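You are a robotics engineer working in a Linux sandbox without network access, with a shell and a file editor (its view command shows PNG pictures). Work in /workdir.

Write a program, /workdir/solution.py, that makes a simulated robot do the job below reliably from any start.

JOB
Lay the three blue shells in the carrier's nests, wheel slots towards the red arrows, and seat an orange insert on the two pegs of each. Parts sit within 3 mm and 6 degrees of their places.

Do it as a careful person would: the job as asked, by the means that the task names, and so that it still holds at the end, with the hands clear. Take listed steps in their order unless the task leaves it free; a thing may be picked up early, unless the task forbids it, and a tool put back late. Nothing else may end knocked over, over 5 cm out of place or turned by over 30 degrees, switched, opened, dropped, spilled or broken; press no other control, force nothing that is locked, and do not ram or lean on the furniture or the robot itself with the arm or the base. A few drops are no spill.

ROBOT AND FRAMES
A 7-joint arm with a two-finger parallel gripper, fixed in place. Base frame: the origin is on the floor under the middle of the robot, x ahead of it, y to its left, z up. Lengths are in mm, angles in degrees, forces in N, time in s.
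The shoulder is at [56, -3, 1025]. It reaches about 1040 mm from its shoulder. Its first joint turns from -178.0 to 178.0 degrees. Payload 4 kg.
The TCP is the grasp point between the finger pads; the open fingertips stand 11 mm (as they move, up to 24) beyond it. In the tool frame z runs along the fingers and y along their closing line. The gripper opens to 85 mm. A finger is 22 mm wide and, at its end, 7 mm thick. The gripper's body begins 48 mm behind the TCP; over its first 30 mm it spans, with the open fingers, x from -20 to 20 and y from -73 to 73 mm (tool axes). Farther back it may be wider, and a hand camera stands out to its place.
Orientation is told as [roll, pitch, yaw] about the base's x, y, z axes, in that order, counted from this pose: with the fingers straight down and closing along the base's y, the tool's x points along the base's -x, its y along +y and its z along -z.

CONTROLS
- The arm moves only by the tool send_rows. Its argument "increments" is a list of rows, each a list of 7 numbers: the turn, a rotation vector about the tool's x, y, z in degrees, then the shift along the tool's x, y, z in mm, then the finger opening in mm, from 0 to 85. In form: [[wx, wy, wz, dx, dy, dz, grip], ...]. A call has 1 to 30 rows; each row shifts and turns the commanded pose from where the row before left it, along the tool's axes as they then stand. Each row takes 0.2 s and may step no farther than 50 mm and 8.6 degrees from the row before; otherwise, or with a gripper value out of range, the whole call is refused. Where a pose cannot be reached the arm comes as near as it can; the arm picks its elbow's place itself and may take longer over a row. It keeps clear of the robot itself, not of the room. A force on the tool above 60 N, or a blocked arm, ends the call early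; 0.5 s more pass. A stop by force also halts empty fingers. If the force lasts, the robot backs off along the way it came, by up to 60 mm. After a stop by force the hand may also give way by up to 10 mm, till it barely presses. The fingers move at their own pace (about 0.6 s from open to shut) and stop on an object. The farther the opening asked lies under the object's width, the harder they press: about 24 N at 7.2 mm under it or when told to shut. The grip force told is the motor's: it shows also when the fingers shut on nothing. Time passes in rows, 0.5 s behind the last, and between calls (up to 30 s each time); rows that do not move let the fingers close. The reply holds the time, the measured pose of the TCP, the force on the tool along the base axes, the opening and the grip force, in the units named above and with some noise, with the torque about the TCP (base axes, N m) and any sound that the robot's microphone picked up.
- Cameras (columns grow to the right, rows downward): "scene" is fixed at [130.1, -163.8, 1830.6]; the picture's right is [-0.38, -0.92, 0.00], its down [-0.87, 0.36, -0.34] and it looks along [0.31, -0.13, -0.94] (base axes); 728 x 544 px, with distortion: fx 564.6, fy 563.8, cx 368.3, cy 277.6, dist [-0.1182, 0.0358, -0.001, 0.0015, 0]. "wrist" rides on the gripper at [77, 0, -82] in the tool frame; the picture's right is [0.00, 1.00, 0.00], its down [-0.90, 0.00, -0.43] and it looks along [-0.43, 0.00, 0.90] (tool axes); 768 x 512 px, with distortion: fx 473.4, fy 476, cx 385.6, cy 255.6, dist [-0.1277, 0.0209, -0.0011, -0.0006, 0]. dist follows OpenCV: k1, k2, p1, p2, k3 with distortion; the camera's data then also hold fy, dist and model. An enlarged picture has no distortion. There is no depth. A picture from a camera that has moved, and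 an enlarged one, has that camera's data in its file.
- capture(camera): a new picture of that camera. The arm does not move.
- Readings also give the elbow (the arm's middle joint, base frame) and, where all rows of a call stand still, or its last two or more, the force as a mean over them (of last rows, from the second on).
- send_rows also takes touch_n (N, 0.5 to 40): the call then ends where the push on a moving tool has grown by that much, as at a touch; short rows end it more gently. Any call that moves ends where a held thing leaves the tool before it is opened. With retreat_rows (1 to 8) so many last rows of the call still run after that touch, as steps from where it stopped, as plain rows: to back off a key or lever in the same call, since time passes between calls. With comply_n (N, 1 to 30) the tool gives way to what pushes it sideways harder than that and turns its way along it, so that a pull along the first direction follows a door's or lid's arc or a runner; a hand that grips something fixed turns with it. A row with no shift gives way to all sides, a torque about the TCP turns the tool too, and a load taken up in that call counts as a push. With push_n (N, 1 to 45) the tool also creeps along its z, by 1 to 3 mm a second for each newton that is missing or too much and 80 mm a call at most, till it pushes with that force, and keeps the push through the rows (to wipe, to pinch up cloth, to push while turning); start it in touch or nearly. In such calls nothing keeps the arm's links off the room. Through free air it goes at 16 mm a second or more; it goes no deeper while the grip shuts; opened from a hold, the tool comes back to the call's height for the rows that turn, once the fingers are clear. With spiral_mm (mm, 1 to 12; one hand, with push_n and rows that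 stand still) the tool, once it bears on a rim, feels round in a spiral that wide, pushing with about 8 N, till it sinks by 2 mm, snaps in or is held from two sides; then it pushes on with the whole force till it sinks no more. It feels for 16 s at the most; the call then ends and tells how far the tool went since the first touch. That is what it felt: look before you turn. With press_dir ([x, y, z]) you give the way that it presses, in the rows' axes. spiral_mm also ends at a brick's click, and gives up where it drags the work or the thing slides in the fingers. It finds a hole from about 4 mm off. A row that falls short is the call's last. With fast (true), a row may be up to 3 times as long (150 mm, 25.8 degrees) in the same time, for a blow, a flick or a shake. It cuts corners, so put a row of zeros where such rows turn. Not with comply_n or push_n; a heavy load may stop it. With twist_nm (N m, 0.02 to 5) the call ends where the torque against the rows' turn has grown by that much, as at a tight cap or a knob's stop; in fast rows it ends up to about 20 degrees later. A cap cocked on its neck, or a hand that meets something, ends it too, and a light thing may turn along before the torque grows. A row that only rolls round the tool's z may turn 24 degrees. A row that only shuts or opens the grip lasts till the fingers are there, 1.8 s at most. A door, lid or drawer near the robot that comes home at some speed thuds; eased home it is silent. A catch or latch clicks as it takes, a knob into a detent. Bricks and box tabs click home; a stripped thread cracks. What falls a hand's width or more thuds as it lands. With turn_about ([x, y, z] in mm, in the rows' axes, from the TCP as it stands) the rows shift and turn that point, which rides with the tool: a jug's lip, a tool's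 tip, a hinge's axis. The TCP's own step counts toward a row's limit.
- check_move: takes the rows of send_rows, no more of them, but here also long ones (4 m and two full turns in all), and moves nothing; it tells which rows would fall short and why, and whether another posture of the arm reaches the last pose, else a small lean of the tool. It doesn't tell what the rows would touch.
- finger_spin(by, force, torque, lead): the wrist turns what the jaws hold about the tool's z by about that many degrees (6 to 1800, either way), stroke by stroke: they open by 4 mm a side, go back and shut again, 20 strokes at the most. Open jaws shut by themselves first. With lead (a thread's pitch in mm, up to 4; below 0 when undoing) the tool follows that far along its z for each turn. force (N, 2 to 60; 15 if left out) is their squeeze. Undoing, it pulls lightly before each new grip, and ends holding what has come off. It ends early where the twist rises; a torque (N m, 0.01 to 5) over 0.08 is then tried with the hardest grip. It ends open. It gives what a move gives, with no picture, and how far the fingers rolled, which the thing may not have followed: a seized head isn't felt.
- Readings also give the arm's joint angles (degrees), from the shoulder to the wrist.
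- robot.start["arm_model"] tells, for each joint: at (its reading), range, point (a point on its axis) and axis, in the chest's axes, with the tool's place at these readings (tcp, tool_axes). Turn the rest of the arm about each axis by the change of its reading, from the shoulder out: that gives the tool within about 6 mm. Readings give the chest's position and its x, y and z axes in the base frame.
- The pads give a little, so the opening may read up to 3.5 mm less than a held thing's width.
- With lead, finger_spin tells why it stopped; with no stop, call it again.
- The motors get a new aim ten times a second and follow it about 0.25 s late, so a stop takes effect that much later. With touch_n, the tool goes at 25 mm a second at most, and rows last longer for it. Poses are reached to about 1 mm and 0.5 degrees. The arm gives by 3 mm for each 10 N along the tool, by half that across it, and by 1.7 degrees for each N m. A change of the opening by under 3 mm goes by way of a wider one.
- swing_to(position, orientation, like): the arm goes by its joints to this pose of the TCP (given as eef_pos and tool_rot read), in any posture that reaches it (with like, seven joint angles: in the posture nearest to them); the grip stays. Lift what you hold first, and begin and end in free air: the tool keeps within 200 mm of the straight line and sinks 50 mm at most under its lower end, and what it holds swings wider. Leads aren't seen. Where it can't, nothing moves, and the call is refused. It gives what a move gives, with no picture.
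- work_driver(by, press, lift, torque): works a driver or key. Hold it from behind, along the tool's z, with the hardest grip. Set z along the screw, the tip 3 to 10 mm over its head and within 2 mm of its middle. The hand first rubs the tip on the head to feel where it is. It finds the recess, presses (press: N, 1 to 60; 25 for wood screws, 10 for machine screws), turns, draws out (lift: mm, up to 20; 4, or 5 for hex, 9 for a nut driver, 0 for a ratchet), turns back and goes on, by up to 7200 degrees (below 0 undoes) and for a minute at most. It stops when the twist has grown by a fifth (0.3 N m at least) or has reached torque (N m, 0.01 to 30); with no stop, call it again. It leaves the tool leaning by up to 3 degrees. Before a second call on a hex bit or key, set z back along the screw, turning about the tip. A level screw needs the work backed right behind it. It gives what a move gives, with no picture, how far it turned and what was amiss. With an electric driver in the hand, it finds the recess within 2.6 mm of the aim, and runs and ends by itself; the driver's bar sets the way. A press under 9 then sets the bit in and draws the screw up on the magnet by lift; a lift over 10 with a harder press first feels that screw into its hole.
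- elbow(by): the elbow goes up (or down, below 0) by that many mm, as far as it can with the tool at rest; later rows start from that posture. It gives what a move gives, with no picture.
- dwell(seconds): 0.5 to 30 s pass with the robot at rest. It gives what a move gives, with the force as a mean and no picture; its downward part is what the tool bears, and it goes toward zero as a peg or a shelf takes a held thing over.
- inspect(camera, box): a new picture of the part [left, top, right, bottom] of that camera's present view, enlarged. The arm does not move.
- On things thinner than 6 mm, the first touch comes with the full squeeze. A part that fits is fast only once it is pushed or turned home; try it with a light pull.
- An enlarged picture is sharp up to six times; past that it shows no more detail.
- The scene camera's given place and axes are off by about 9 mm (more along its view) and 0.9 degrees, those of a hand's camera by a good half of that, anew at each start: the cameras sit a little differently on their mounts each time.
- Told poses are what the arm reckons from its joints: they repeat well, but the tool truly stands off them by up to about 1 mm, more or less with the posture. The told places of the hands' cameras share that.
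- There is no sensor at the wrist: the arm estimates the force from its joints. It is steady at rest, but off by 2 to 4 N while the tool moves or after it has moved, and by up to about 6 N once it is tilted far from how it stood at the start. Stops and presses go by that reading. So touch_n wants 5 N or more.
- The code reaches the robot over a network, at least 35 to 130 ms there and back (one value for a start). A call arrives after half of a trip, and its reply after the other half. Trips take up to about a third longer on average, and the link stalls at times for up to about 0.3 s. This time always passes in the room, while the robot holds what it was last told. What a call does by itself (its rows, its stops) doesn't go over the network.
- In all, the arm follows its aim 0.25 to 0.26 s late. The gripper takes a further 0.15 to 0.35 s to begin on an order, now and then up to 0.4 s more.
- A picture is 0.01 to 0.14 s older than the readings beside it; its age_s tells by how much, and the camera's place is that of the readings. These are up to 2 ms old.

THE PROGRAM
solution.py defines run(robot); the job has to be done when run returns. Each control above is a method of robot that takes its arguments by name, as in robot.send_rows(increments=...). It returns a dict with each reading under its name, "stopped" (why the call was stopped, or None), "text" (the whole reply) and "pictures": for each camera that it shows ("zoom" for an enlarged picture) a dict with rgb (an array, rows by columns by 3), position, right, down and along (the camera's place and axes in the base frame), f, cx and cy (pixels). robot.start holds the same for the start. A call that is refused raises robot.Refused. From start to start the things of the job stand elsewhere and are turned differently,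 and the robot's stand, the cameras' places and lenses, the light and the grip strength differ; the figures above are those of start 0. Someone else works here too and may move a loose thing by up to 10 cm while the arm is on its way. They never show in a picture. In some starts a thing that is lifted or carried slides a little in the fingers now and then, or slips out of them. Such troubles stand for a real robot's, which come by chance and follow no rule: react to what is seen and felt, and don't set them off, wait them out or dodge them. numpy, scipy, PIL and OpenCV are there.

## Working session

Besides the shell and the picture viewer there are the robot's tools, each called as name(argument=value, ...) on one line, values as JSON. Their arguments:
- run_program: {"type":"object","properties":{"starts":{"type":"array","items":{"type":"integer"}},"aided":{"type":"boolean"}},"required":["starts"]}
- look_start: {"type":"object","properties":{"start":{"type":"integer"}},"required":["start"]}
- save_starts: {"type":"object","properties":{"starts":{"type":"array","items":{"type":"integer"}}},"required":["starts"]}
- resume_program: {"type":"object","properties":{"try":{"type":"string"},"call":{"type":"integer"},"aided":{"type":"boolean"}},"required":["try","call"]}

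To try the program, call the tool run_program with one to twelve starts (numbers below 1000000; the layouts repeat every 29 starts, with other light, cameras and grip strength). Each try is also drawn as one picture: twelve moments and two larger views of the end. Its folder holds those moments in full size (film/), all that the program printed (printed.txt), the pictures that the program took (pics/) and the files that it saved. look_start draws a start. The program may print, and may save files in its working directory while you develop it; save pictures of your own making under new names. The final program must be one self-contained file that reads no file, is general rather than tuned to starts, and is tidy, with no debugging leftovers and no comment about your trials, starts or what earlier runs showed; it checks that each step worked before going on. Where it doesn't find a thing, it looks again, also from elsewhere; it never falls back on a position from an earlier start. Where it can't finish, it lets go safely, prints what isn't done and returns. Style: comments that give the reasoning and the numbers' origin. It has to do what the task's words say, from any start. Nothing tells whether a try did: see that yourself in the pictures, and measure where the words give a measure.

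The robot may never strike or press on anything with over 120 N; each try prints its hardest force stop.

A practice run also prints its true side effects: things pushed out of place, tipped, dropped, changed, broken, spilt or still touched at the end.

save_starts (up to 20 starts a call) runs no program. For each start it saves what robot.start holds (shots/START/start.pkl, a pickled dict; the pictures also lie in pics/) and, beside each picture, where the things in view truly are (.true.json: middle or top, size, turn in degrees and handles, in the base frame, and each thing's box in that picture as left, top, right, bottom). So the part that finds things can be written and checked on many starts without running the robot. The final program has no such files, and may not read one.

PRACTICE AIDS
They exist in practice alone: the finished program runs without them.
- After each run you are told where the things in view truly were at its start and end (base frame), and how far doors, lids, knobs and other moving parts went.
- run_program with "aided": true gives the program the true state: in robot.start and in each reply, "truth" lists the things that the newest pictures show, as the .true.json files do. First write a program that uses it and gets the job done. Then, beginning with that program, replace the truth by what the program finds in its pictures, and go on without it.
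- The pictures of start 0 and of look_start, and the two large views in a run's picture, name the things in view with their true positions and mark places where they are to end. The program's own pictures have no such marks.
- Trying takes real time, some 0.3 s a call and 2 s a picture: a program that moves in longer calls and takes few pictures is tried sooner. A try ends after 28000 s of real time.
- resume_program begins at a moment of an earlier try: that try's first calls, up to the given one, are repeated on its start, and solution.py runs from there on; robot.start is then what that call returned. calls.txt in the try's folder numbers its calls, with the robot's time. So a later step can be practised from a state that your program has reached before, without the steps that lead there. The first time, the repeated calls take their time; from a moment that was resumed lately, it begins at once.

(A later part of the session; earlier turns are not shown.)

run_program(starts=[1123,1124,1125,1126,1127,1128,1129,1130,1131,1132])

```text
start 1123: the program ran to its end; ended at 350 s after 254 calls; force stops 0; side effects: none; picture: runs/030_start1123/film.png
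truly, at the start (base frame, mm): blue mouse shell middle [504.0, -355.0, 774.0], turned -8.0 degrees; orange button insert middle [488.0, 110.0, 780.0], turned -88.0 degrees; blue mouse shell middle [629.0, -499.0, 774.0], turned -93.0 degrees; orange button insert middle [558.0, 95.0, 778.0], turned -92.0 degrees; blue mouse shell middle [485.0, -555.0, 774.0], turned 84.0 degrees; orange button insert middle [612.0, 110.0, 780.0], turned -89.0 degrees
truly, at the end (base frame, mm): blue mouse shell middle [554.0, -24.0, 786.0], turned 0.0 degrees; orange button insert middle [554.0, -24.0, 776.0], turned 0.0 degrees; blue mouse shell middle [555.0, -124.0, 786.0], turned 0.0 degrees; orange button insert middle [554.0, -124.0, 776.0], turned 0.0 degrees; blue mouse shell middle [555.0, -224.0, 786.0], turned 0.0 degrees; orange button insert middle [555.0, -224.0, 776.0], turned 0.0 degrees; leaflet middle [727.0, -100.0, 902.0], turned -90.0 degrees; shell carrier middle [555.0, -125.0, 769.0], turned -90.0 degrees
Setback: the arm was stopped: stopped in row 15: the held thing left the tool; the commanded pose is now the measured one
Done: three shells lie in the nests, each with an insert seated on its pegs.

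start 1124: the program ran to its end; ended at 354 s after 263 calls; force stops 0; side effects: none; picture: runs/030_start1124/film.png
truly, at the start (base frame, mm): blue mouse shell middle [469.0, -301.0, 774.0], turned -10.0 degrees; orange button insert middle [438.0, 160.0, 780.0], turned -88.0 degrees; blue mouse shell middle [519.0, -424.0, 774.0], turned -6.0 degrees; orange button insert middle [484.0, 151.0, 778.0], turned -88.0 degrees; blue mouse shell middle [535.0, -628.0, 774.0], turned -102.0 degrees; orange button insert middle [562.0, 160.0, 780.0], turned -89.0 degrees; shell carrier middle [505.0, -75.0, 769.0], turned -90.0 degrees; leaflet middle [677.0, -50.0, 902.0], turned -90.0 degrees
truly, at the end (base frame, mm): blue mouse shell middle [505.0, 26.0, 786.0], turned 0.0 degrees; orange button insert middle [505.0, 26.0, 776.0], turned 0.0 degrees; blue mouse shell middle [505.0, -74.0, 786.0], turned 0.0 degrees; orange button insert middle [505.0, -74.0, 776.0], turned 0.0 degrees; blue mouse shell middle [504.0, -174.0, 786.0], turned 1.0 degrees; orange button insert middle [504.0, -174.0, 776.0], turned 0.0 degrees; leaflet middle [677.0, -50.0, 902.0], turned -90.0 degrees; shell carrier middle [505.0, -75.0, 769.0], turned -90.0 degrees
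Setback: the arm was stopped: stopped in row 10: the held thing left the tool; the commanded pose is now the measured one
Setback: the arm was stopped: stopped in row 10: the held thing left the tool; the commanded pose is now the measured one
Setback: the arm was stopped: stopped in row 2: the held thing left the tool; the commanded pose is now the measured one
Done: three shells lie in the nests, each with an insert seated on its pegs.

start 1125: the program ran to its end; ended at 460 s after 302 calls; force stops 0; side effects: none; picture: runs/030_start1125/film.png
truly, at the start (base frame, mm): blue mouse shell middle [442.0, -245.0, 774.0], turned -8.0 degrees; orange button insert middle [438.0, 210.0, 780.0], turned -88.0 degrees; blue mouse shell middle [518.0, -394.0, 774.0], turned 12.0 degrees; orange button insert middle [484.0, 219.0, 778.0], turned -89.0 degrees; blue mouse shell middle [486.0, -577.0, 774.0], turned -67.0 degrees; orange button insert middle [562.0, 210.0, 780.0], turned -89.0 degrees; shell carrier middle [505.0, -25.0, 769.0], turned -90.0 degrees
truly, at the end (base frame, mm): blue mouse shell middle [505.0, 76.0, 787.0], turned 0.0 degrees; orange button insert middle [505.0, 76.0, 776.0], turned 1.0 degrees; blue mouse shell middle [505.0, -24.0, 786.0], turned 0.0 degrees; orange button insert middle [505.0, -124.0, 776.0], turned 0.0 degrees; blue mouse shell middle [505.0, -124.0, 786.0], turned 0.0 degrees; orange button insert middle [505.0, -24.0, 776.0], turned 0.0 degrees; leaflet middle [677.0, 0.0, 902.0], turned -90.0 degrees; shell carrier middle [505.0, -25.0, 769.0], turned -90.0 degrees
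Setback: the shell is not where it was
Setback: the fingers did not close on the part as they should
Done: three shells lie in the nests, each with an insert seated on its pegs.

start 1126: the program ran to its end; ended at 301 s after 203 calls; force stops 0; side effects: none; picture: runs/030_start1126/film.png
truly, at the start (base frame, mm): blue mouse shell middle [559.0, -306.0, 774.0], turned -156.0 degrees; orange button insert middle [488.0, 160.0, 780.0], turned -88.0 degrees; blue mouse shell middle [517.0, -459.0, 774.0], turned 0.0 degrees; orange button insert middle [551.0, 152.0, 780.0], turned -88.0 degrees; blue mouse shell middle [527.0, -599.0, 774.0], turned 179.0 degrees; orange button insert middle [612.0, 160.0, 780.0], turned -89.0 degrees; shell carrier middle [555.0, -75.0, 769.0], turned -90.0 degrees; leaflet middle [727.0, -50.0, 902.0], turned -90.0 degrees; scorched mouse shell middle [730.0, 250.0, 774.0], turned 62.0 degrees
truly, at the end (base frame, mm): blue mouse shell middle [555.0, 26.0, 786.0], turned 0.0 degrees; orange button insert middle [555.0, 26.0, 776.0], turned 0.0 degrees; blue mouse shell middle [555.0, -74.0, 786.0], turned 0.0 degrees; orange button insert middle [555.0, -74.0, 776.0], turned 0.0 degrees; blue mouse shell middle [555.0, -174.0, 786.0], turned 0.0 degrees; orange button insert middle [555.0, -174.0, 776.0], turned -1.0 degrees; leaflet middle [727.0, -50.0, 902.0], turned -90.0 degrees; shell carrier middle [555.0, -75.0, 769.0], turned -90.0 degrees
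Done: three shells lie in the nests, each with an insert seated on its pegs.

start 1127: the program ran to its end; ended at 1116 s after 1007 calls; force stops 0; side effects: none; picture: runs/030_start1127/film.png
truly, at the start (base frame, mm): blue mouse shell middle [418.0, -468.0, 774.0], turned -158.0 degrees; orange button insert middle [438.0, 110.0, 780.0], turned -88.0 degrees; blue mouse shell middle [578.0, -413.0, 774.0], turned -171.0 degrees; orange button insert middle [515.0, 97.0, 778.0], turned -94.0 degrees; blue mouse shell middle [480.0, -667.0, 774.0], turned 62.0 degrees; orange button insert middle [562.0, 110.0, 780.0], turned -89.0 degrees; leaflet middle [677.0, -100.0, 902.0], turned -90.0 degrees; shell carrier middle [505.0, -125.0, 769.0], turned -90.0 degrees; new scroll wheel middle [506.0, 320.0, 781.0], turned -90.0 degrees; scorched mouse shell middle [680.0, 200.0, 774.0], turned 62.0 degrees
truly, at the end (base frame, mm): blue mouse shell middle [460.0, -432.0, 774.0], turned -153.0 degrees; orange button insert middle [438.0, 110.0, 780.0], turned -88.0 degrees; blue mouse shell middle [505.0, -25.0, 786.0], turned 0.0 degrees; orange button insert middle [515.0, 97.0, 778.0], turned -94.0 degrees; blue mouse shell middle [480.0, -667.0, 774.0], turned 62.0 degrees; orange button insert middle [562.0, 110.0, 780.0], turned -89.0 degrees; shell carrier middle [505.0, -125.0, 769.0], turned -90.0 degrees
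Setback: there is no free place on the bench
Setback: there is no free place on the bench
Setback: there is no free place on the bench
Setback: there is no free place on the bench
Setback: there is no free place on the bench
Setback: there is no free place on the bench
Setback: there is no free place on the bench
Setback: there is no free place on the bench
Setback: there is no free place on the bench
Setback: there is no free place on the bench
Setback: there is no free place on the bench
Setback: there is no free place on the bench
Setback: there is no free place on the bench
Setback: there is no free place on the bench
Setback: there is no free place on the bench
Setback: there is no free place on the bench
Not done: 2 of the shells are not known to lie in a nest, and 3 of the inserts are not known to be seated.

start 1128: the program ran to its end; ended at 371 s after 254 calls; force stops 0; side effects: none; picture: runs/030_start1128/film.png
truly, at the start (base frame, mm): blue mouse shell middle [514.0, -361.0, 774.0], turned -179.0 degrees; orange button insert middle [438.0, 110.0, 780.0], turned -88.0 degrees; blue mouse shell middle [481.0, -477.0, 774.0], turned -169.0 degrees; orange button insert middle [500.0, 110.0, 780.0], turned -93.0 degrees; blue mouse shell middle [560.0, -659.0, 774.0], turned -75.0 degrees; orange button insert middle [562.0, 110.0, 780.0], turned -89.0 degrees; leaflet middle [677.0, -100.0, 902.0], turned -90.0 degrees; shell carrier middle [505.0, -125.0, 769.0], turned -90.0 degrees; scorched mouse shell middle [680.0, 200.0, 774.0], turned 62.0 degrees; mouse shell middle [868.0, -61.0, 793.0], turned 107.0 degrees; new scroll wheel middle [506.0, 320.0, 781.0], turned -90.0 degrees; mouse shell middle [898.0,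 -108.0, 808.0], turned 105.0 degrees; mouse shell middle [895.0, 69.0, 777.0], turned 25.0 degrees; mouse shell middle [930.0, 13.0, 797.0], turned 24.0 degrees
truly, at the end (base frame, mm): blue mouse shell middle [505.0, -24.0, 786.0], turned 0.0 degrees; orange button insert middle [504.0, -24.0, 776.0], turned -1.0 degrees; blue mouse shell middle [505.0, -124.0, 786.0], turned 0.0 degrees; orange button insert middle [505.0, -124.0, 776.0], turned 0.0 degrees; blue mouse shell middle [505.0, -224.0, 786.0], turned 0.0 degrees; orange button insert middle [505.0, -224.0, 776.0], turned -1.0 degrees; leaflet middle [677.0, -100.0, 902.0], turned -90.0 degrees; shell carrier middle [505.0, -125.0, 769.0], turned -90.0 degrees
Setback: the arm was stopped: stopped in row 7: the held thing left the tool; the commanded pose is now the measured one
Setback: the shell is not where it was
Setback: the arm was stopped: stopped in row 19: the held thing left the tool; the commanded pose is now the measured one
Done: three shells lie in the nests, each with an insert seated on its pegs.

start 1129: the program ran to its end; ended at 336 s after 227 calls; force stops 0; side effects: none; picture: runs/030_start1129/film.png
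truly, at the start (base frame, mm): blue mouse shell middle [488.0, -302.0, 774.0], turned -7.0 degrees; orange button insert middle [438.0, 160.0, 780.0], turned -88.0 degrees; blue mouse shell middle [464.0, -426.0, 774.0], turned -5.0 degrees; orange button insert middle [485.0, 170.0, 778.0], turned -95.0 degrees; blue mouse shell middle [460.0, -595.0, 774.0], turned -147.0 degrees; orange button insert middle [562.0, 160.0, 780.0], turned -87.0 degrees; shell carrier middle [505.0, -75.0, 769.0], turned -90.0 degrees
truly, at the end (base frame, mm): blue mouse shell middle [505.0, 26.0, 786.0], turned 0.0 degrees; orange button insert middle [505.0, 26.0, 776.0], turned 0.0 degrees; blue mouse shell middle [504.0, -74.0, 786.0], turned 0.0 degrees; orange button insert middle [504.0, -74.0, 776.0], turned 1.0 degrees; blue mouse shell middle [505.0, -174.0, 786.0], turned 0.0 degrees; orange button insert middle [505.0, -174.0, 776.0], turned 0.0 degrees; leaflet middle [677.0, -50.0, 902.0], turned -90.0 degrees; shell carrier middle [505.0, -75.0, 769.0], turned -90.0 degrees
Done: three shells lie in the nests, each with an insert seated on its pegs.

start 1130: the program ran to its end; ended at 277 s after 202 calls; force stops 0; side effects: none; picture: runs/030_start1130/film.png
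truly, at the start (base frame, mm): blue mouse shell middle [106.0, -438.0, 774.0], turned 67.0 degrees; orange button insert middle [494.0, -126.0, 780.0], turned -133.0 degrees; blue mouse shell middle [179.0, -648.0, 774.0], turned 176.0 degrees; orange button insert middle [537.0, -170.0, 780.0], turned -138.0 degrees; blue mouse shell middle [-5.0, -602.0, 774.0], turned 10.0 degrees; orange button insert middle [581.0, -214.0, 780.0], turned -134.0 degrees; shell carrier middle [375.0, -339.0, 769.0], turned -135.0 degrees; leaflet middle [514.0, -443.0, 902.0], turned -135.0 degrees
truly, at the end (base frame, mm): blue mouse shell middle [446.0, -268.0, 786.0], turned -45.0 degrees; orange button insert middle [446.0, -268.0, 776.0], turned -45.0 degrees; blue mouse shell middle [375.0, -339.0, 786.0], turned -45.0 degrees; orange button insert middle [375.0, -339.0, 776.0], turned -45.0 degrees; blue mouse shell middle [304.0, -409.0, 786.0], turned -45.0 degrees; orange button insert middle [305.0, -409.0, 776.0], turned -45.0 degrees; leaflet middle [514.0, -443.0, 902.0], turned -135.0 degrees; shell carrier middle [375.0, -339.0, 769.0], turned -135.0 degrees
Setback: the shell is not where it was
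Done: three shells lie in the nests, each with an insert seated on its pegs.

start 1131: the program ran to its end; ended at 379 s after 270 calls; force stops 0; side effects: none; picture: runs/030_start1131/film.png
truly, at the start (base frame, mm): blue mouse shell middle [452.0, -297.0, 774.0], turned -7.0 degrees; orange button insert middle [438.0, 156.0, 780.0], turned -82.0 degrees; blue mouse shell middle [476.0, -425.0, 774.0], turned 9.0 degrees; orange button insert middle [499.0, 149.0, 779.0], turned -97.0 degrees; blue mouse shell middle [458.0, -622.0, 774.0], turned 96.0 degrees; orange button insert middle [562.0, 160.0, 780.0], turned -89.0 degrees
truly, at the end (base frame, mm): blue mouse shell middle [505.0, 26.0, 786.0], turned 0.0 degrees; orange button insert middle [505.0, 26.0, 776.0], turned 0.0 degrees; blue mouse shell middle [504.0, -74.0, 786.0], turned 0.0 degrees; orange button insert middle [504.0, -74.0, 776.0], turned 0.0 degrees; blue mouse shell middle [505.0, -174.0, 786.0], turned 0.0 degrees; orange button insert middle [505.0, -174.0, 776.0], turned 0.0 degrees; leaflet middle [677.0, -50.0, 902.0], turned -90.0 degrees; shell carrier middle [505.0, -75.0, 769.0], turned -90.0 degrees
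Setback: the arm was stopped: stopped in row 16: the held thing left the tool; the commanded pose is now the measured one
Setback: the arm was stopped: stopped in row 11: the held thing left the tool; the commanded pose is now the measured one
Done: three shells lie in the nests, each with an insert seated on its pegs.

start 1132: the program ran to its end; ended at 336 s after 236 calls; force stops 0; side effects: none; picture: runs/030_start1132/film.png
truly, at the start (base frame, mm): blue mouse shell middle [463.0, -374.0, 774.0], turned -1.0 degrees; orange button insert middle [438.0, 110.0, 780.0], turned -88.0 degrees; blue mouse shell middle [518.0, -475.0, 774.0], turned 178.0 degrees; orange button insert middle [500.0, 110.0, 780.0], turned -93.0 degrees; blue mouse shell middle [563.0, -619.0, 774.0], turned -52.0 degrees; orange button insert middle [562.0, 110.0, 780.0], turned -89.0 degrees; shell carrier middle [505.0, -125.0, 769.0], turned -90.0 degrees; leaflet middle [677.0, -100.0, 902.0], turned -90.0 degrees
truly, at the end (base frame, mm): blue mouse shell middle [505.0, -24.0, 786.0], turned 0.0 degrees; orange button insert middle [505.0, -24.0, 776.0], turned 1.0 degrees; blue mouse shell middle [504.0, -124.0, 786.0], turned 0.0 degrees; orange button insert middle [504.0, -124.0, 776.0], turned 1.0 degrees; blue mouse shell middle [504.0, -224.0, 786.0], turned 0.0 degrees; orange button insert middle [505.0, -223.0, 776.0], turned 0.0 degrees; leaflet middle [677.0, -100.0, 902.0], turned -90.0 degrees; shell carrier middle [505.0, -125.0, 769.0], turned -90.0 degrees
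Setback: the shell is not where it was
Done: three shells lie in the nests, each with an insert seated on its pegs.
```

```bash
cd /workdir; ls runs | tail -15; cat dev/lg.sh; grep -nE '>> (shell_round|lay_shell|fetch_shell|spot_shells|free_spot|next_shell|loose_shell)|!!' runs/030_start1127/log.txt | head -80
```

```text
029_start63
029_start84
029_start85
029_start86
029_start92
030_start1123
030_start1124
030_start1125
030_start1126
030_start1127
030_start1128
030_start1129
030_start1130
030_start1131
030_start1132
#!/bin/sh
# lg.sh run from-pattern [lines]
f=$(ls -d /workdir/runs/$1*|tail -1)/log.txt
awk -v p="$2" -v k="${4:-1}" '$0~p{n++} n>=k' $f | sed 's/ t [0-9.]* \[.*$//; s/ -> None / -> /; s/{.within.: [0-9.]*}//; s/^ *//' | cut -c1-190 | head -${3:-60}
12:>> shell_round 
28:>> lay_shell  (72.1 -286.8 -8.6 y-170.6 t-0.1,-0.3) 100.00
48:>> shell_round 
60:>> fetch_shell  (-87.0 -341.5 -8.5 y-158.1 t0.1,0.1) v30 0
77:>> shell_round 
89:>> fetch_shell  (-3.2 -237.9 -8.2 y-159.1 t0.0,-0.2) v41 0
106:>> shell_round 
120:>> fetch_shell  (27.5 -362.8 -8.3 y-156.1 t0.1,-0.1) v50 0
137:>> shell_round 
151:>> fetch_shell  (-34.2 -272.6 -8.6 y-157.1 t0.1,-0.1) v61 0
168:>> shell_round 
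181:>> fetch_shell  (-12.4 -401.0 -8.3 y-154.4 t0.5,0.2) v72 0
198:>> shell_round 
213:>> fetch_shell  (-51.2 -298.4 -8.2 y-154.3 t0.1,-0.1) v83 0
232:>> shell_round 
248:>> fetch_shell  (94.9 -302.3 -8.7 y-155.1 t0.4,0.2) v94 0
265:>> shell_round 
277:>> fetch_shell  (-7.2 -236.2 -8.4 y-152.1 t0.1,-0.2) v105 0
294:>> shell_round 
309:>> fetch_shell  (23.9 -359.6 -8.5 y-149.3 t0.5,0.0) v115 0
326:>> shell_round 
340:>> fetch_shell  (-41.7 -274.1 -8.3 y-150.3 t0.0,-0.1) v126 0
357:>> shell_round 
371:>> fetch_shell  (-14.6 -403.1 -8.0 y-150.6 t0.5,0.2) v138 0
388:>> shell_round 
402:>> fetch_shell  (-48.9 -300.1 -8.7 y-151.2 t0.1,-0.0) v148 0
421:>> shell_round 
437:>> fetch_shell  (99.1 -299.8 -8.1 y-151.4 t0.4,0.2) v160 0
454:>> shell_round 
466:>> fetch_shell  (-5.6 -241.7 -8.6 y-148.6 t0.1,-0.1) v170 0
483:>> shell_round 
498:>> fetch_shell  (29.2 -368.7 -7.9 y-149.2 t0.6,0.1) v180 0
515:>> shell_round 
530:>> fetch_shell  (-35.0 -282.5 -8.7 y-149.8 t0.1,-0.1) v192 0
547:>> shell_round 
560:>> fetch_shell  (-63.2 -424.6 -8.2 y-150.8 t0.3,0.1) v203 0
577:>> shell_round 
591:>> fetch_shell  (-47.8 -307.4 -8.7 y-151.6 t0.1,-0.0) v214 0
610:>> shell_round 
627:>> fetch_shell  (98.2 -299.2 -8.5 y-152.6 t0.3,0.1) v226 0
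644:>> shell_round 
658:>> fetch_shell  (-6.0 -237.6 -8.4 y-149.8 t-0.0,-0.1) v238 0
675:>> shell_round 
690:>> fetch_shell  (29.2 -364.6 -8.1 y-150.5 t0.5,0.0) v249 0
707:>> shell_round 
722:>> fetch_shell  (-45.4 -285.0 -8.6 y-151.4 t0.0,-0.0) v261 0
741:>> shell_round 
756:>> fetch_shell  (97.5 -301.3 -8.2 y-152.2 t0.4,0.3) v273 0
773:>> shell_round 
787:>> fetch_shell  (-2.5 -235.0 -8.3 y-149.3 t0.0,-0.1) v285 0
804:>> shell_round 
819:>> fetch_shell  (32.4 -361.9 -7.9 y-150.1 t0.6,-0.1) v296 0
836:>> shell_round 
851:>> fetch_shell  (-34.3 -278.5 -8.2 y-151.1 t0.0,-0.1) v308 0
868:>> shell_round 
881:>> fetch_shell  (-50.5 -421.6 -8.6 y-152.5 t0.4,0.2) v319 0
898:>> shell_round 
911:>> fetch_shell  (-45.2 -305.9 -8.1 y-152.6 t0.1,-0.0) v330 0
912:!! free_spot there is no free place on the bench
915:>> shell_round 
927:>> fetch_shell  (-45.2 -306.0 -8.2 y-152.6 t0.1,-0.0) v339 0
928:!! free_spot there is no free place on the bench
931:>> shell_round 
943:>> fetch_shell  (-24.2 -539.6 -8.3 y62.3 t-0.1,0.2) v348 0
944:!! free_spot there is no free place on the bench
947:>> shell_round 
960:>> fetch_shell  (-45.4 -305.6 -8.4 y-152.5 t0.1,-0.0) v359 1
961:!! free_spot there is no free place on the bench
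964:>> shell_round 
977:>> fetch_shell  (-24.9 -539.3 -8.8 y62.3 t0.0,0.2) v370 0
978:!! free_spot there is no free place on the bench
981:>> shell_round 
993:>> fetch_shell  (-45.6 -305.8 -8.2 y-152.6 t0.1,-0.0) v380 1
994:!! free_spot there is no free place on the bench
997:>> shell_round 
1009:>> fetch_shell  (-25.1 -538.9 -9.0 y62.2 t0.0,0.2) v391 1
1010:!! free_spot there is no free place on the bench
1013:>> shell_round 
1025:>> fetch_shell  (-44.9 -305.7 -8.1 y-152.5 t0.1,-0.1) v400 2
1026:!! free_spot there is no free place on the bench
```

```bash
cd /workdir; cat src/6_job.py
```

```text
# ------------------------------------------------------------------------------------ the job

CARRY = 88.0        # TCP over the bench: a held shell then passes 17 above those in the nests
UPRIGHT = [hand((0, 0, z), yaw) for z in (25, CARRY + 50) for yaw in range(0, 360, 90)]
SHELL_GRIP = (6.0, 0.0, 31.0)       # at its widest, with the pads 8 down over the rim
# Walls at which a shell can be pinched: a point on the rim, the way the wall faces, its lean.
WALLS = [((-62.4, 0, 21.5), 180, 35), ((62.4, 0, 19.5), 0, 35)] + [
    ((x, side * y, z), side * facing, lean) for side in (-1, 1) for (x, y, z), facing, lean in
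    (((-49.8, 23.0, 24.0), 130, 25), ((6.0, 38.7, 28.5), 90, 22), ((52.6, 22.7, 22.5), 46, 25))]
SPARE = 10.0        # the fingers come down on an insert opened this much wider than it
# Ways to take an insert, as a point on the closing line and its direction. Only the grip by the
# middle of the long sides will do for seating; the others serve to get it out of an awkward place.
SIDES, ENDS = ((0, 0, 0), 90), ((0, -6, 0), 0)
HALVES, SLANTS = [((13, 0, 0), 90), ((-13, 0, 0), 90)], [((4.6, 1.2, 0), -34), ((-4.6, 1.2, 0), 34)]
FACES = "across its thickness"
LANE = -108.0       # x of the way round the carrier's front: an insert passes the shells by 15
# Where to look for parts, as y in the carrier's frame; one view covers some 300 to each side.
CARRIER_VIEWS, SHELL_VIEWS, INSERT_VIEWS = (0, -150, 150), (-380, -650, 300), (200, -100, 450, -400)
ROUNDS = 45         # six parts take eight to twelve rounds; the rest is for mishaps


class Job:
    def __init__(self, robot):
        self.robot, self.arm = robot, Arm(robot)
        self.mount, self.carrier, self.card, self.bench = TOLD_MOUNT, None, None, None
        self.shells = {}        # by nest: the pose of a shell that was seen to lie right in it
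        self.seated = set()     # the nests whose insert was seen to be seated
        self.tried = []         # the places of parts that were gone for, but not got
        self.refuge = None      # while a part is held: a tool pose and an opening to let it go safely

    # ---- looking

    def look(self):
        return View(self.robot.capture(camera="wrist")["pictures"]["wrist"], self.arm.tool, self.mount)

    def zoom(self, points, margin):
        """An enlarged view of these points, with a margin in mm around them. It has its own
        exposure, so that light things are not washed out as they are in the whole picture."""
        whole = View(self.robot.start["pictures"]["wrist"], self.arm.tool, self.mount)
        pixels, size = whole.pixels(points), np.array(whole.rgb.shape[1::-1])
        border = margin * whole.focal[0] / norm(points[0] - whole.camera[:3, 3])
        low = np.clip(pixels.min(0) - border, 0, size - 32)
        high = np.clip(pixels.max(0) + border, low + 32, size)
        reply = self.robot.inspect(camera="wrist", box=[int(edge) for edge in (*low, *high)])
        return View(reply["pictures"]["zoom"], self.arm.tool, self.mount)

    def measure(self, shape, guess, reach):
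        """The pose of a part that is within the reach of where it is expected, or None."""
        view = self.zoom(apply(guess, shape.corners), reach + 3)
        found, hits = locate([view], [shape], guess, [5, 5, 5, 8, 8, 5], reach)
        return found if hits > FOUND else None

    def track(self, shape, guess, reach, name):
        """Measure a part that has to be there."""
        found = self.measure(shape, guess, reach)
        if found is None:
            raise Trouble(f"the {name} is not where it was")
        return found

    def vantage(self, target, yaw):
        """A pose that points the fingers at the target, from above shoulder height and from near
        enough to stay clear of the card. The camera is on the far side: that is mid-range for
        the last joint, and the fingers hide nothing but the floor."""
        out = (target - self.arm.shoulder) * [1, 1, 0]
        place = self.arm.shoulder + out * min(1, 440 / norm(out)) + 85 * UP
        return hand(place, yaw + 180, tip_to(place - target))

    def overview(self, y):
        goal = self.vantage(apply(self.carrier, [80, y, 0]), yaw_of(self.carrier))
        self.travel(goal)
        if self.arm.elbow_aside() > 50:     # each turn of the hand swings it out a little for good
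            self.arm.swing(goal)
        return self.look()

    def free_spot(self, view, wish, radius, poses=UPRIGHT, vacated=np.inf):
        """The place nearest to the wish where there is bare mat, and from which the tool can take
        these poses well clear of the card. An insert about to be lifted leaves its place vacated."""
        step = 4
        wish = np.array([*wish[:2], self.bench])
        grid = square(wish, 640, step)
        bare = view.sample(cv2.medianBlur(view.mask(is_mat), 5), grid) > 0.5
        bare |= norm(grid - vacated, axis=2) < INSERT_LENGTH / 2 + 10
        room = cv2.distanceTransform(np.pad(bare, 1).astype(np.uint8), cv2.DIST_L2, 5)[1:-1, 1:-1]
        for spot in sorted(grid[room * step > radius], key=lambda spot: norm(spot - wish)):
            if all(self.arm.reaches(T) and self.clearance(T) > 20 for T in flat(*spot) @ poses):
                return spot
        raise Trouble("there is no free place on the bench")

    # ---- moving

    def clearance(self, T, opening=OPEN):
        """How far the hand at T stays in front of, beside or above the card."""
        x, y, z = apply(inv(self.card) @ T, hand_corners(opening)).T
        return np.max([(CARD_SLOPE * z - x) / np.hypot(1, CARD_SLOPE), abs(y) - CARD_HALF_WIDTH,
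                       z - CARD_HEIGHT], 0).min()

    def lifted(self, T):
        return at_height(T, max(T[2, 3], self.bench + CARRY))

    def travel(self, goal):
        """Up to carrying height, across, and down to the goal. Where the straight way across comes
        near the card, it goes round at 130 before it, where the hand can turn freely."""
        step = 40 if self.refuge is None else 25
        if self.arm.tool[2, 3] < self.bench + CARRY - 3:
            self.arm.move(self.lifted(self.arm.tool), 15)
        over = self.lifted(goal)
        if min(self.clearance(T, self.arm.opening) for T in self.arm.line(over)) < 12:
            for end in (self.arm.tool, over):
                back = max(0, (inv(self.card) @ end)[0, 3] + 130)
                self.arm.move(pose(end[:3, :3], end[:3, 3] - back * self.card[:3, 0]), step)
        self.arm.move(over, step)
        if goal[2, 3] < over[2, 3] - 3:
            self.arm.move(goal, 15)

    def way_round(self, part, grip, opening, yaw=0, target=None):
        """Of the two ways round to take a part, the one that keeps the hand off the card and the
        last joint farthest from its stops, also at the target. Gives the tool's pose on the part."""
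        def cost(on_part):
            poses = [T @ on_part for T in (part, target) if T is not None]
            return max(abs(self.arm.twist(T)) - 100 * min(0, self.clearance(T, opening) - 5) for T in poses)
        return min((hand(grip, yaw + turn) for turn in (0, 180)), key=cost)

    def misses(self, place):
        return sum(norm(place[:2] - other[:2]) < 15 for other in self.tried)

    def go_for(self, part):
        """Note a try at a part; gives how many have failed there, so that this one can differ."""
        self.tried.append(part[:3, 3])
        return self.misses(part[:3, 3]) - 1

    def hover(self, goal, back, opening):
        """Go to where the fingers point at their goal on a part, from so far back."""
        if self.clearance(goal, opening) < -3:      # the model of the hand is 3 or more too full
            raise Trouble("the card is in the hand's way")
        self.arm.grip(opening)
        self.travel(goal @ flat(0, 0, -back))

    def take(self, goal, free, widths):
        """Go to the goal, the last stretch by feel, and shut the fingers. They have the part as
        planned if they got there and then stand between the two widths."""
        arm, opening = self.arm, self.arm.fingers
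        arm.move(goal @ flat(0, 0, -free), 10, within=1)
        if arm.feel(goal, 2.5) > 2.8:
            raise Trouble("the fingers did not get down to the part")
        if not widths[0] < arm.grip(0) < widths[1]:
            arm.grip(opening)
            raise Trouble("the fingers did not close on the part as they should")
        self.tried = [place for place in self.tried if norm(place[:2] - self.tried[-1][:2]) >= 15]
        self.refuge = arm.tool, opening

    def release(self, opening):
        self.arm.grip(opening)
        self.refuge = None

    def put_down(self, carry, goal, opening):
        """Carry the held part to the goal, lower it till it touches, and let it go. It may hang
        askew, so the last 25 are felt."""
        carry(raised(goal, 25))
        self.arm.feel(raised(goal, -3), 2.5)
        self.release(opening)
        self.arm.move(self.arm.tool @ flat(0, 0, -40), 10)

    def recover(self):
        """After a mishap: put down what is still held, and rise.
        What fell may have hit the finished work, so that is then looked over."""
        if self.refuge is not None:
            place, opening = self.refuge
            if self.arm.grip(0) > 1:
                self.put_down(self.travel, place, opening)
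            self.release(opening)
            for y in list(self.shells):
                self.check(y)
        if self.bench is not None:
            self.arm.move(self.lifted(self.arm.tool @ flat(0, 0, -20)), 15)

    # ---- the carrier

    def find_carrier(self):
        arm = self.arm
        # Straight up is safe from any start. The swing then gives the elbow-up posture, high enough
        # to stay over the card even where it sinks by its 50.
        arm.move(at_height(arm.tool, arm.shoulder[2] + 125))
        heading = bearing(arm.wrist(arm.tool))
        ahead = flat(*arm.shoulder, heading)
        arm.swing(ahead @ hand([400, 0, 125], 180))
        for turn in (0, 35, 70, 35, 0, -35, -70):       # a view is some 70 degrees wide
            target = apply(ahead @ flat(0, 0, 0, turn), [580, 0, -260])
            arm.move(self.vantage(target, heading + turn))
            carrier = spot_carrier(self.look())
            if carrier is not None:
                break
        else:
            raise Trouble("the carrier was not found")
        # One tilted view from above and three upright ones from different sides fix the camera.
        arm.move(self.vantage(apply(carrier, [80, 0, 0]), yaw_of(carrier)))
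        views = [self.look()]
        for x, y, z, yaw in ((-30, -40, 170, 90), (-20, 0, 200, 180), (-30, 40, 170, 270)):
            arm.move(carrier @ hand([x, y, z], yaw))
            views.append(self.look())
        self.mount, carrier = calibrate(views, carrier)
        views[0].camera = views[0].tool @ self.mount
        behind = carrier @ flat(95, 0, -PLATE)      # the card stands just behind the plate's edge
        self.card, _ = locate(views[:1], [CARD], behind, [20, 40, 0, 0, 0, 5], 45)
        self.carrier, self.bench = carrier, carrier[2, 3] - PLATE

    def nest(self, y):
        return self.carrier @ flat(0, y, 0)

    def on_carrier(self, place, margin):
        """Whether a place is within the margin of the ground that the three laid shells cover."""
        x, y, _ = apply(inv(self.carrier), place)
        return abs(x) < SHELL_LENGTH / 2 + margin and abs(y) < NESTS[2] + SHELL_WIDTH / 2 + margin

    def check(self, y):
        """Look closely at a nest, and note whether its shell lies right and its insert is seated."""
        self.seated.discard(y)
        self.shells.pop(y, None)
        self.travel(self.nest(y) @ hand([-25, 0, CARRY - PLATE], 180))
        shell = self.measure(SHELL, self.nest(y), 4)
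        if shell is not None and near(shell, self.nest(y), 2, 3):       # the job allows 3 and 6
            self.shells[y] = shell
            seat = shell @ flat(0, 0, SHELL_FLOOR)
            insert = self.measure(INSERT, seat, 3)
            if insert is not None and near(insert, seat, 1.2, 3):
                self.seated.add(y)

    # ---- shells

    def loose_shell(self, view, whole, choose=lambda place: True):
        """The loose shell in the view that is easiest to get and the rough poses of the others, or
        None. It must be wholly in the camera's whole picture, to be measured."""
        guesses = spot_shells(view, self.card, self.shells.values())
        for guess in sorted(guesses, key=lambda T: gap(T, self.carrier)[0] + 200 * self.misses(T[:3, 3])):
            corners = apply(guess, SHELL.corners)
            pixels = whole.pixels(corners)
            if choose(guess[:3, 3]) and np.all((pixels > 0) & (pixels < whole.rgb.shape[1::-1])):
                shell = fit_shell(self.zoom(corners, 20), guess)
                if shell is not None:
                    return shell, [other for other in guesses if other is not guess]
        return None

    def next_shell(self):
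        """The shell to take next, the others near it, and an overview. One that lies astray on the
        carrier comes first, and no other is brought until the open nests are seen to be bare."""
        for y in CARRIER_VIEWS:
            view = self.overview(y)
            close = self.zoom(apply(self.carrier, ring(mirrored([(-120, 200), (110, 200)]), 0)), 0)
            found = self.loose_shell(close, view, lambda place: self.on_carrier(place, SHELL_LENGTH / 2))
            if found is not None:
                return *found, view
            if all(ring_seen(close, [self.nest(y)]) > 0.75 for y in NESTS if y not in self.shells):
                break
        else:
            raise Trouble("something lies on a nest")
        for y in SHELL_VIEWS:
            view = self.overview(y)
            found = self.loose_shell(view, view)
            if found is not None:
                return *found, view
        raise Trouble("no loose shell was found")

    def shell_round(self):
        """Lay a shell in a nest that no other covers, or bring it to where it can be taken. The
        nests are filled towards the side where the shells are kept, so that none passes over another."""
        shell, others, view = self.next_shell()
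        for y in set(NESTS) - set(self.shells):
            if near(shell, self.nest(y), 6, 4):         # from afar it seems up to 4 too high
                self.check(y)
                if y in self.shells:
                    return
        misses = self.go_for(shell)
        free = [y for y in NESTS if y not in self.shells
                and not any(shells_overlap(self.nest(y), other) for other in others)]
        if free and misses % 3 == 0 and self.arm.reaches(self.lifted(shell @ hand(SHELL_GRIP, 0))):
            self.lay_shell(shell, max(free))
        else:
            self.fetch_shell(shell, view, misses // 2)

    def lay_shell(self, shell, y):
        """Take a shell across its width and lay it in a nest."""
        arm, nest = self.arm, self.nest(y)
        on_shell = self.way_round(shell, SHELL_GRIP, OPEN, target=nest)
        self.hover(shell @ on_shell, 25, OPEN)
        shell = self.track(SHELL, shell, 8, "shell")        # there is only 2.7 to spare on each side
        self.take(shell @ on_shell, 14, (SHELL_WIDTH - 4, SHELL_WIDTH + 3))
        self.travel(self.lifted(nest @ on_shell))
        held = self.track(SHELL, arm.tool @ inv(on_shell), 15, "held shell")
        goal = nest @ inv(held) @ arm.tool
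        arm.move(raised(goal, 12), 10, within=1)
        if arm.feel(raised(goal, -4), 2) > 9:       # 5 too high: it rests on a nest's wall at best
            raise Trouble("something lies under the shell")
        self.release(OPEN)
        self.check(y)

    def fetch_shell(self, shell, view, choice):
        """Pinch a wall of a shell that is hemmed in or too far for an upright hand, and bring it
        to a free place. At a wall that faces the robot the hand leans, which adds 150 to its reach."""
        arm = self.arm
        home = (arm.shoulder - shell[:3, 3]) * [1, 1, 0]
        walls = sorted(WALLS, key=lambda wall: abs(wrap(yaw_of(shell) + wall[1] - bearing(home))))
        rim, facing, lean = walls[choice % 3]
        back = spin(facing * UP) @ spin([0, lean, 0]) @ UP
        place = rim + back * (fingertips(0) - 8)        # the pads take the top 8 of the wall
        on_shell = max((hand(place, facing + turn, tip_to(back)) for turn in (-90, 90)),
                       key=lambda T: min(self.clearance(shell @ T), 40) - abs(arm.twist(shell @ T)) / 10)
        # Within 620 of the shoulder both the leaning and the upright hand are well within reach.
        spot = self.free_spot(view, arm.shoulder - home * min(1, 620 / norm(home)), SHELL_LENGTH / 2 + 15)
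        self.hover(shell @ on_shell, 50, OPEN)              # open wide, the fingers hide less of it
        shell = self.track(SHELL, shell, 8, "shell")
        arm.grip(20)
        self.take(shell @ on_shell, 15, (0.8, 7))
        self.put_down(self.travel, flat(*spot, yaw_of(shell)) @ on_shell, 16)

    # ---- inserts

    def insert_round(self):
        """Find a loose insert, the nearest first, and take it on by one step."""
        def effort(patch):
            return norm(patch[0] - self.arm.shoulder) + 100 * self.misses(patch[0])

        def loose(place):
            return all(norm(place - self.shells[y][:3, 3]) > INSERT_WIDTH for y in self.seated)

        for y in INSERT_VIEWS:
            view = self.overview(y)
            for place, radius in sorted(orange_patches(view, self.card, self.bench + 15), key=effort):
                # From the edge of the view, too little of its surroundings would be seen.
                if loose(place) and abs(apply(inv(self.carrier), place)[1] - y) < 250:
                    first = self.zoom(square(place, radius, 2 * radius).reshape(-1, 3), 12)
                    insert = fit_insert([first], place, radius)
                    if insert is not None and loose(insert[:3, 3]):
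                        return self.handle_insert(face_up(insert), first, view)
        raise Trouble("no loose insert was found")

    def handle_insert(self, insert, first, overview):
        """Look at an insert from close by. Seat it if it can be taken for that as it lies;
        if not, lay it on the open mat, by a grip that has not failed on it yet."""
        misses = self.go_for(insert)
        y = min(set(NESTS) - self.seated, key=lambda y: gap(insert, self.nest(y)))
        spot = self.free_spot(overview, insert[:3, 3], INSERT_LENGTH / 2 + 22)
        # Fingertips that do not reach its underside ride over it. Any deeper than 2, and they would
        # meet the shell's floor before the pegs are well in the holes.
        grip, opening = (0, 0, fingertips(INSERT_WIDTH) - 2), INSERT_WIDTH + SPARE
        on_insert = self.way_round(levelled(insert), grip, opening, target=self.shells[y])
        above = raised(levelled(insert) @ on_insert, 45)
        self.arm.grip(opening)
        # Next to the card, look from higher up: it leans back by 1 for each 3 of height.
        self.travel(raised(above, max(0, 3 * (5 - self.clearance(above, opening)))))
        found = self.find_insert(insert, first)
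        insert = face_up(found)
        grips = grips_for(insert)
        choice, leaning = grips[misses % len(grips)], tilt(insert) > 8
        if face_down(found):
            self.turn_over(insert, choice)
        elif choice == FACES:
            self.lay_over(insert, spot)
        elif choice != SIDES or leaning:
            self.lay_flat(insert, choice, flat(*spot, yaw_of(insert)))
        else:
            self.take(insert @ on_insert, 12, (INSERT_WIDTH - 3.5, INSERT_WIDTH + 2))
            self.refuge = flat(*spot, yaw_of(insert)) @ on_insert, opening
            self.seat(inv(insert) @ self.arm.tool, y)

    def find_insert(self, guess, *earlier):
        """The pose of an insert that lies within 15 of the guess, whichever way up."""
        insert = fit_insert([*earlier, self.zoom(apply(guess, INSERT.corners), 15)], guess[:3, 3], 15)
        if insert is None:
            raise Trouble("the insert is not where it was")
        return insert

    def lay_flat(self, insert, grip, target):
        """Take an insert with an upright hand, as low as it goes, and lay it at a pose on the mat."""
        line = levelled(insert @ flat(*grip[0], grip[1]))
        corners = apply(inv(line) @ insert, INSERT.corners * [1, 1, 0])
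        x, _, z = corners[abs(corners[:, 1]) < 12].T        # what comes between the pads
        span, between = np.ptp(x), line @ flat((x.min() + x.max()) / 2, 0, z.min())
        shift = target @ inv(levelled(insert))
        opening, tips = span + SPARE, fingertips(span)
        goal = between @ self.way_round(between, (0, 0, tips - 1), opening, 90, shift @ between)
        self.hover(goal, 45, opening)
        if self.measure(INSERT, insert, 3) is None:
            raise Trouble("the insert is not where it was")
        self.take(goal, 25, (1, INSERT_LENGTH + 2))     # however it settles between the pads
        self.put_down(self.bring_insert, at_height(shift @ goal, self.bench + tips), opening)

    def lay_over(self, insert, spot):
        """Pinch the upper half of an insert that stands on an edge, and put it on the mat tipped by
        25 degrees, so that it sinks on to its underside. The hand leans along the bench, off the
        card and to the robot's side."""
        across, opening = flat(*apply(insert, [0, 0, 2.5]), bearing(insert[:3, 2])), 5 + SPARE
        outward = np.copysign(90, (spot - self.arm.shoulder) @ self.carrier[:3, 1])
        tipped = flat(*spot, yaw_of(self.carrier) + outward) @ nudge([0, 0, INSERT_WIDTH / 2, 0, -25, 0])
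        on_insert = self.way_round(across, (0, 0, fingertips(0)), opening, 90, tipped)
        self.hover(across @ on_insert, 30, opening)
        self.take(across @ on_insert, 20, (1, 7))
        self.put_down(self.travel, tipped @ on_insert, opening)

    def turn_over(self, insert, grip):
        """Turn a face-down insert over, on the wide part of the mat. The hand takes it tipped 35
        degrees one way and stands it on its end tipped 75 the other way, which leaves camera and
        wrist some 15 above the mat. It then leans 20 past the upright, and sinks on to its other face."""
        arm, opening = self.arm, INSERT_WIDTH + SPARE
        on_insert = hand((0, 0, fingertips(INSERT_WIDTH)), 180)
        # Tipped, the finger's corner is 6.3 lower than the middle of its end; aim 1 deeper. The hand
        # first leans along the bench, off the card, and then out over the bench's front edge.
        tipped = [flat(0, 0, z, yaw) @ nudge([0, 0, 0, 0, lean, 0]) @ on_insert
                  for z, yaw, lean in ((5.3, 0, 35), (INSERT_LENGTH / 2, -60, -75))]
        # The camera needs 145 of bare mat, so the insert lies 45 off the middle of a circle of 100.
        aside = flat(0, 0, 0, yaw_of(self.carrier) + 90) @ flat(-45, 0, 0)
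        view, wish = self.overview(SHELL_VIEWS[0]), apply(self.carrier, [-40, -290, 0])
        place = flat(*self.free_spot(view, wish, 100, aside @ tipped, insert[:3, 3])) @ aside
        self.lay_flat(insert, grip, place)
        self.hover(place @ on_insert, 45, opening)
        insert = self.find_insert(place)
        if not face_down(insert):
            return
        self.go_for(insert)
        middle = flat(*insert[:2, 3], self.bench, yaw_of(face_up(insert)))
        taking, standing = min((middle, middle @ HALF_TURN), key=lambda T: gap(T, place)[1]) @ tipped
        arm.move(raised(taking, 25), 15)
        self.take(taking, 10, (INSERT_WIDTH - 3.5, INSERT_WIDTH + 2))
        for way in (raised(taking, 40), raised(standing, 20), standing):
            arm.move(way, 10)
        self.release(OPEN)

    def bring_insert(self, goal):
        """Carry the held insert to the goal. From beside the carrier it goes low, and round the
        front rather than across: should it slip, it lands on the mat and not among the shells."""
        arm = self.arm
        if self.on_carrier(arm.tool[:3, 3], INSERT_LENGTH / 2):
            return self.travel(goal)
        low = self.bench + PLATE + 22 + fingertips(INSERT_WIDTH)    # 10 over an insert on its stand
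        way = [at_height(T, low) for T in (arm.tool, goal)]
        if any(self.on_carrier(T[:3, 3], INSERT_LENGTH / 2) for T in arm.line(goal)):
            lane = [raised(T, 0) for T in way]
            for T in lane:
                T[:3, 3] += self.carrier[:3, 0] * (LANE - (inv(self.carrier) @ T)[0, 3])
            way[1:] = [*lane, at_height(lane[1], max(low, goal[2, 3]))]
        for T in (*way, goal):
            arm.move(T, 20)

    def seat(self, on_insert, y):
        """Put the held insert's holes over the pegs, and slide it down them. The pegs stand 5.4 above
        the floor, so it is measured at 11 over its seat, aimed at 7.5 and felt down from there."""
        arm, shell = self.arm, self.shells[y]
        # With the insert 36 up and 25 to the side away from the camera, that sees the pegs past it.
        self.bring_insert(shell @ flat(0, 0, 36) @ on_insert @ flat(-25, 0, 0))
        view = self.zoom(apply(shell, PEGS.corners), 12)
        pegs, hits = locate([view], [PEGS], shell, [1, 1, 0, 0, 0, 0.1], 2)
        shell = pegs if hits > 0.8 else self.track(SHELL, shell, 4, "shell")     # a glint may hide them
        held, pushed = self.held_insert(inv(on_insert), 8), False
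        for attempt in range(3):
            arm.move(raised(seating(shell, held), 11), 10, within=1)
            held = self.held_insert(held, 3)
            arm.move(raised(seating(shell, held), 7.5), 2, within=0.3)
            arm.feel(seating(shell, held), 1)
            for push in (None, {"spiral_mm": 2} if attempt else {}):
                if push is not None:        # a steady push slides it off the pegs' round tips
                    arm.send([[0] * 6] * 4, push_n=10, **push)
                    pushed = True
                held = self.held_insert(held, 3)
                holes = apply(inv(shell) @ arm.tool @ held, ring(PEG_PLACES, 0))
                over, aside = holes[:, 2].max() - PEG_TOP, abs(holes[:, :2] - PEG_PLACES).max()
                # If it is held high or off its middle, the fingers meet the shell before it is on the
                # pegs. It is then let go just over them, once it is true to well within a peg's radius.
                if over < -1.5 and aside < 1.2 or pushed and over < 1.5 and aside < 0.45:
                    self.release(INSERT_WIDTH + 5)      # any wider, and the fingers meet the walls
                    return self.check(y)
        raise Trouble("the insert did not go onto the pegs")

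    def held_insert(self, guess, reach):
        """The held insert's pose in the tool's frame. It is searched for if it has slid."""
        expected = self.arm.tool @ guess
        insert = self.measure(INSERT, expected, reach)
        if insert is None:
            insert = face_up(self.find_insert(expected))
        if not near(insert, expected, 15, 20):
            raise Trouble("the insert is hardly held any more")
        return inv(self.arm.tool) @ insert

    # ---- all together

    def round(self):
        """One step of the job; gives True once all of it is done and has been checked again."""
        if self.carrier is None:
            self.find_carrier()
        elif self.refuge is not None:
            self.recover()
        elif len(self.shells) < len(NESTS):
            self.shell_round()
        elif len(self.seated) < len(NESTS):
            self.insert_round()
        else:
            for y in NESTS:
                self.check(y)
            self.travel(self.vantage(self.carrier[:3, 3], yaw_of(self.carrier)))        # well clear
            return len(self.seated) == len(NESTS)
        return False

    def attempt(self, step):
        try:
            return step()
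        except (Trouble, self.robot.Refused) as trouble:
            print(f"Setback: {trouble}")
            if step != self.recover:
                self.attempt(self.recover)
            return False


def shells_overlap(one, other):
    rims = [apply(shell, SHELL_RIM)[:, :2].astype(np.float32) for shell in (one, other)]
    return cv2.intersectConvexConvex(*rims)[0] > 0


def grips_for(insert):
    """The ways to take an insert, likeliest first. What it leans on is under its higher part."""
    if tilt(insert) > STANDING:
        return [FACES, ENDS, *SLANTS]
    lengthwise, crosswise = np.degrees(np.arcsin(insert[2, :2]))
    lower, higher = sorted(HALVES, key=lambda grip: grip[0][0] * lengthwise)
    if abs(lengthwise) > 8:
        return [lower, ENDS, *SLANTS, SIDES]
    return [ENDS, *SLANTS, SIDES] if abs(crosswise) > 8 else [SIDES, ENDS, lower, higher, *SLANTS]


def seating(shell, held):
    """The tool's pose that has the held insert's holes round the foot of the pegs. The finger on
    the keys' side comes down on a rib 3 high, so the hand leans by 4 degrees to let the other one,
    and the holes with it, go deeper."""
    roll = np.degrees(np.arcsin(-held[2, 1])) - 4
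    hinge = flat(0, PEG_PLACES[0][1], 0)
    return shell @ flat(0, 0, SHELL_FLOOR) @ hinge @ nudge([0, 0, 0, roll, 0, 0]) @ inv(hinge) @ inv(held)


def run(robot):
    job = Job(robot)
    done = any(job.attempt(job.round) for _ in range(ROUNDS))
    job.attempt(job.recover)
    if done:
        print("Done: three shells lie in the nests, each with an insert seated on its pegs.")
    else:
        print(f"Not done: {len(NESTS) - len(job.shells)} of the shells are not known to lie in a nest, "
              f"and {len(NESTS) - len(job.seated)} of the inserts are not known to be seated.")
```

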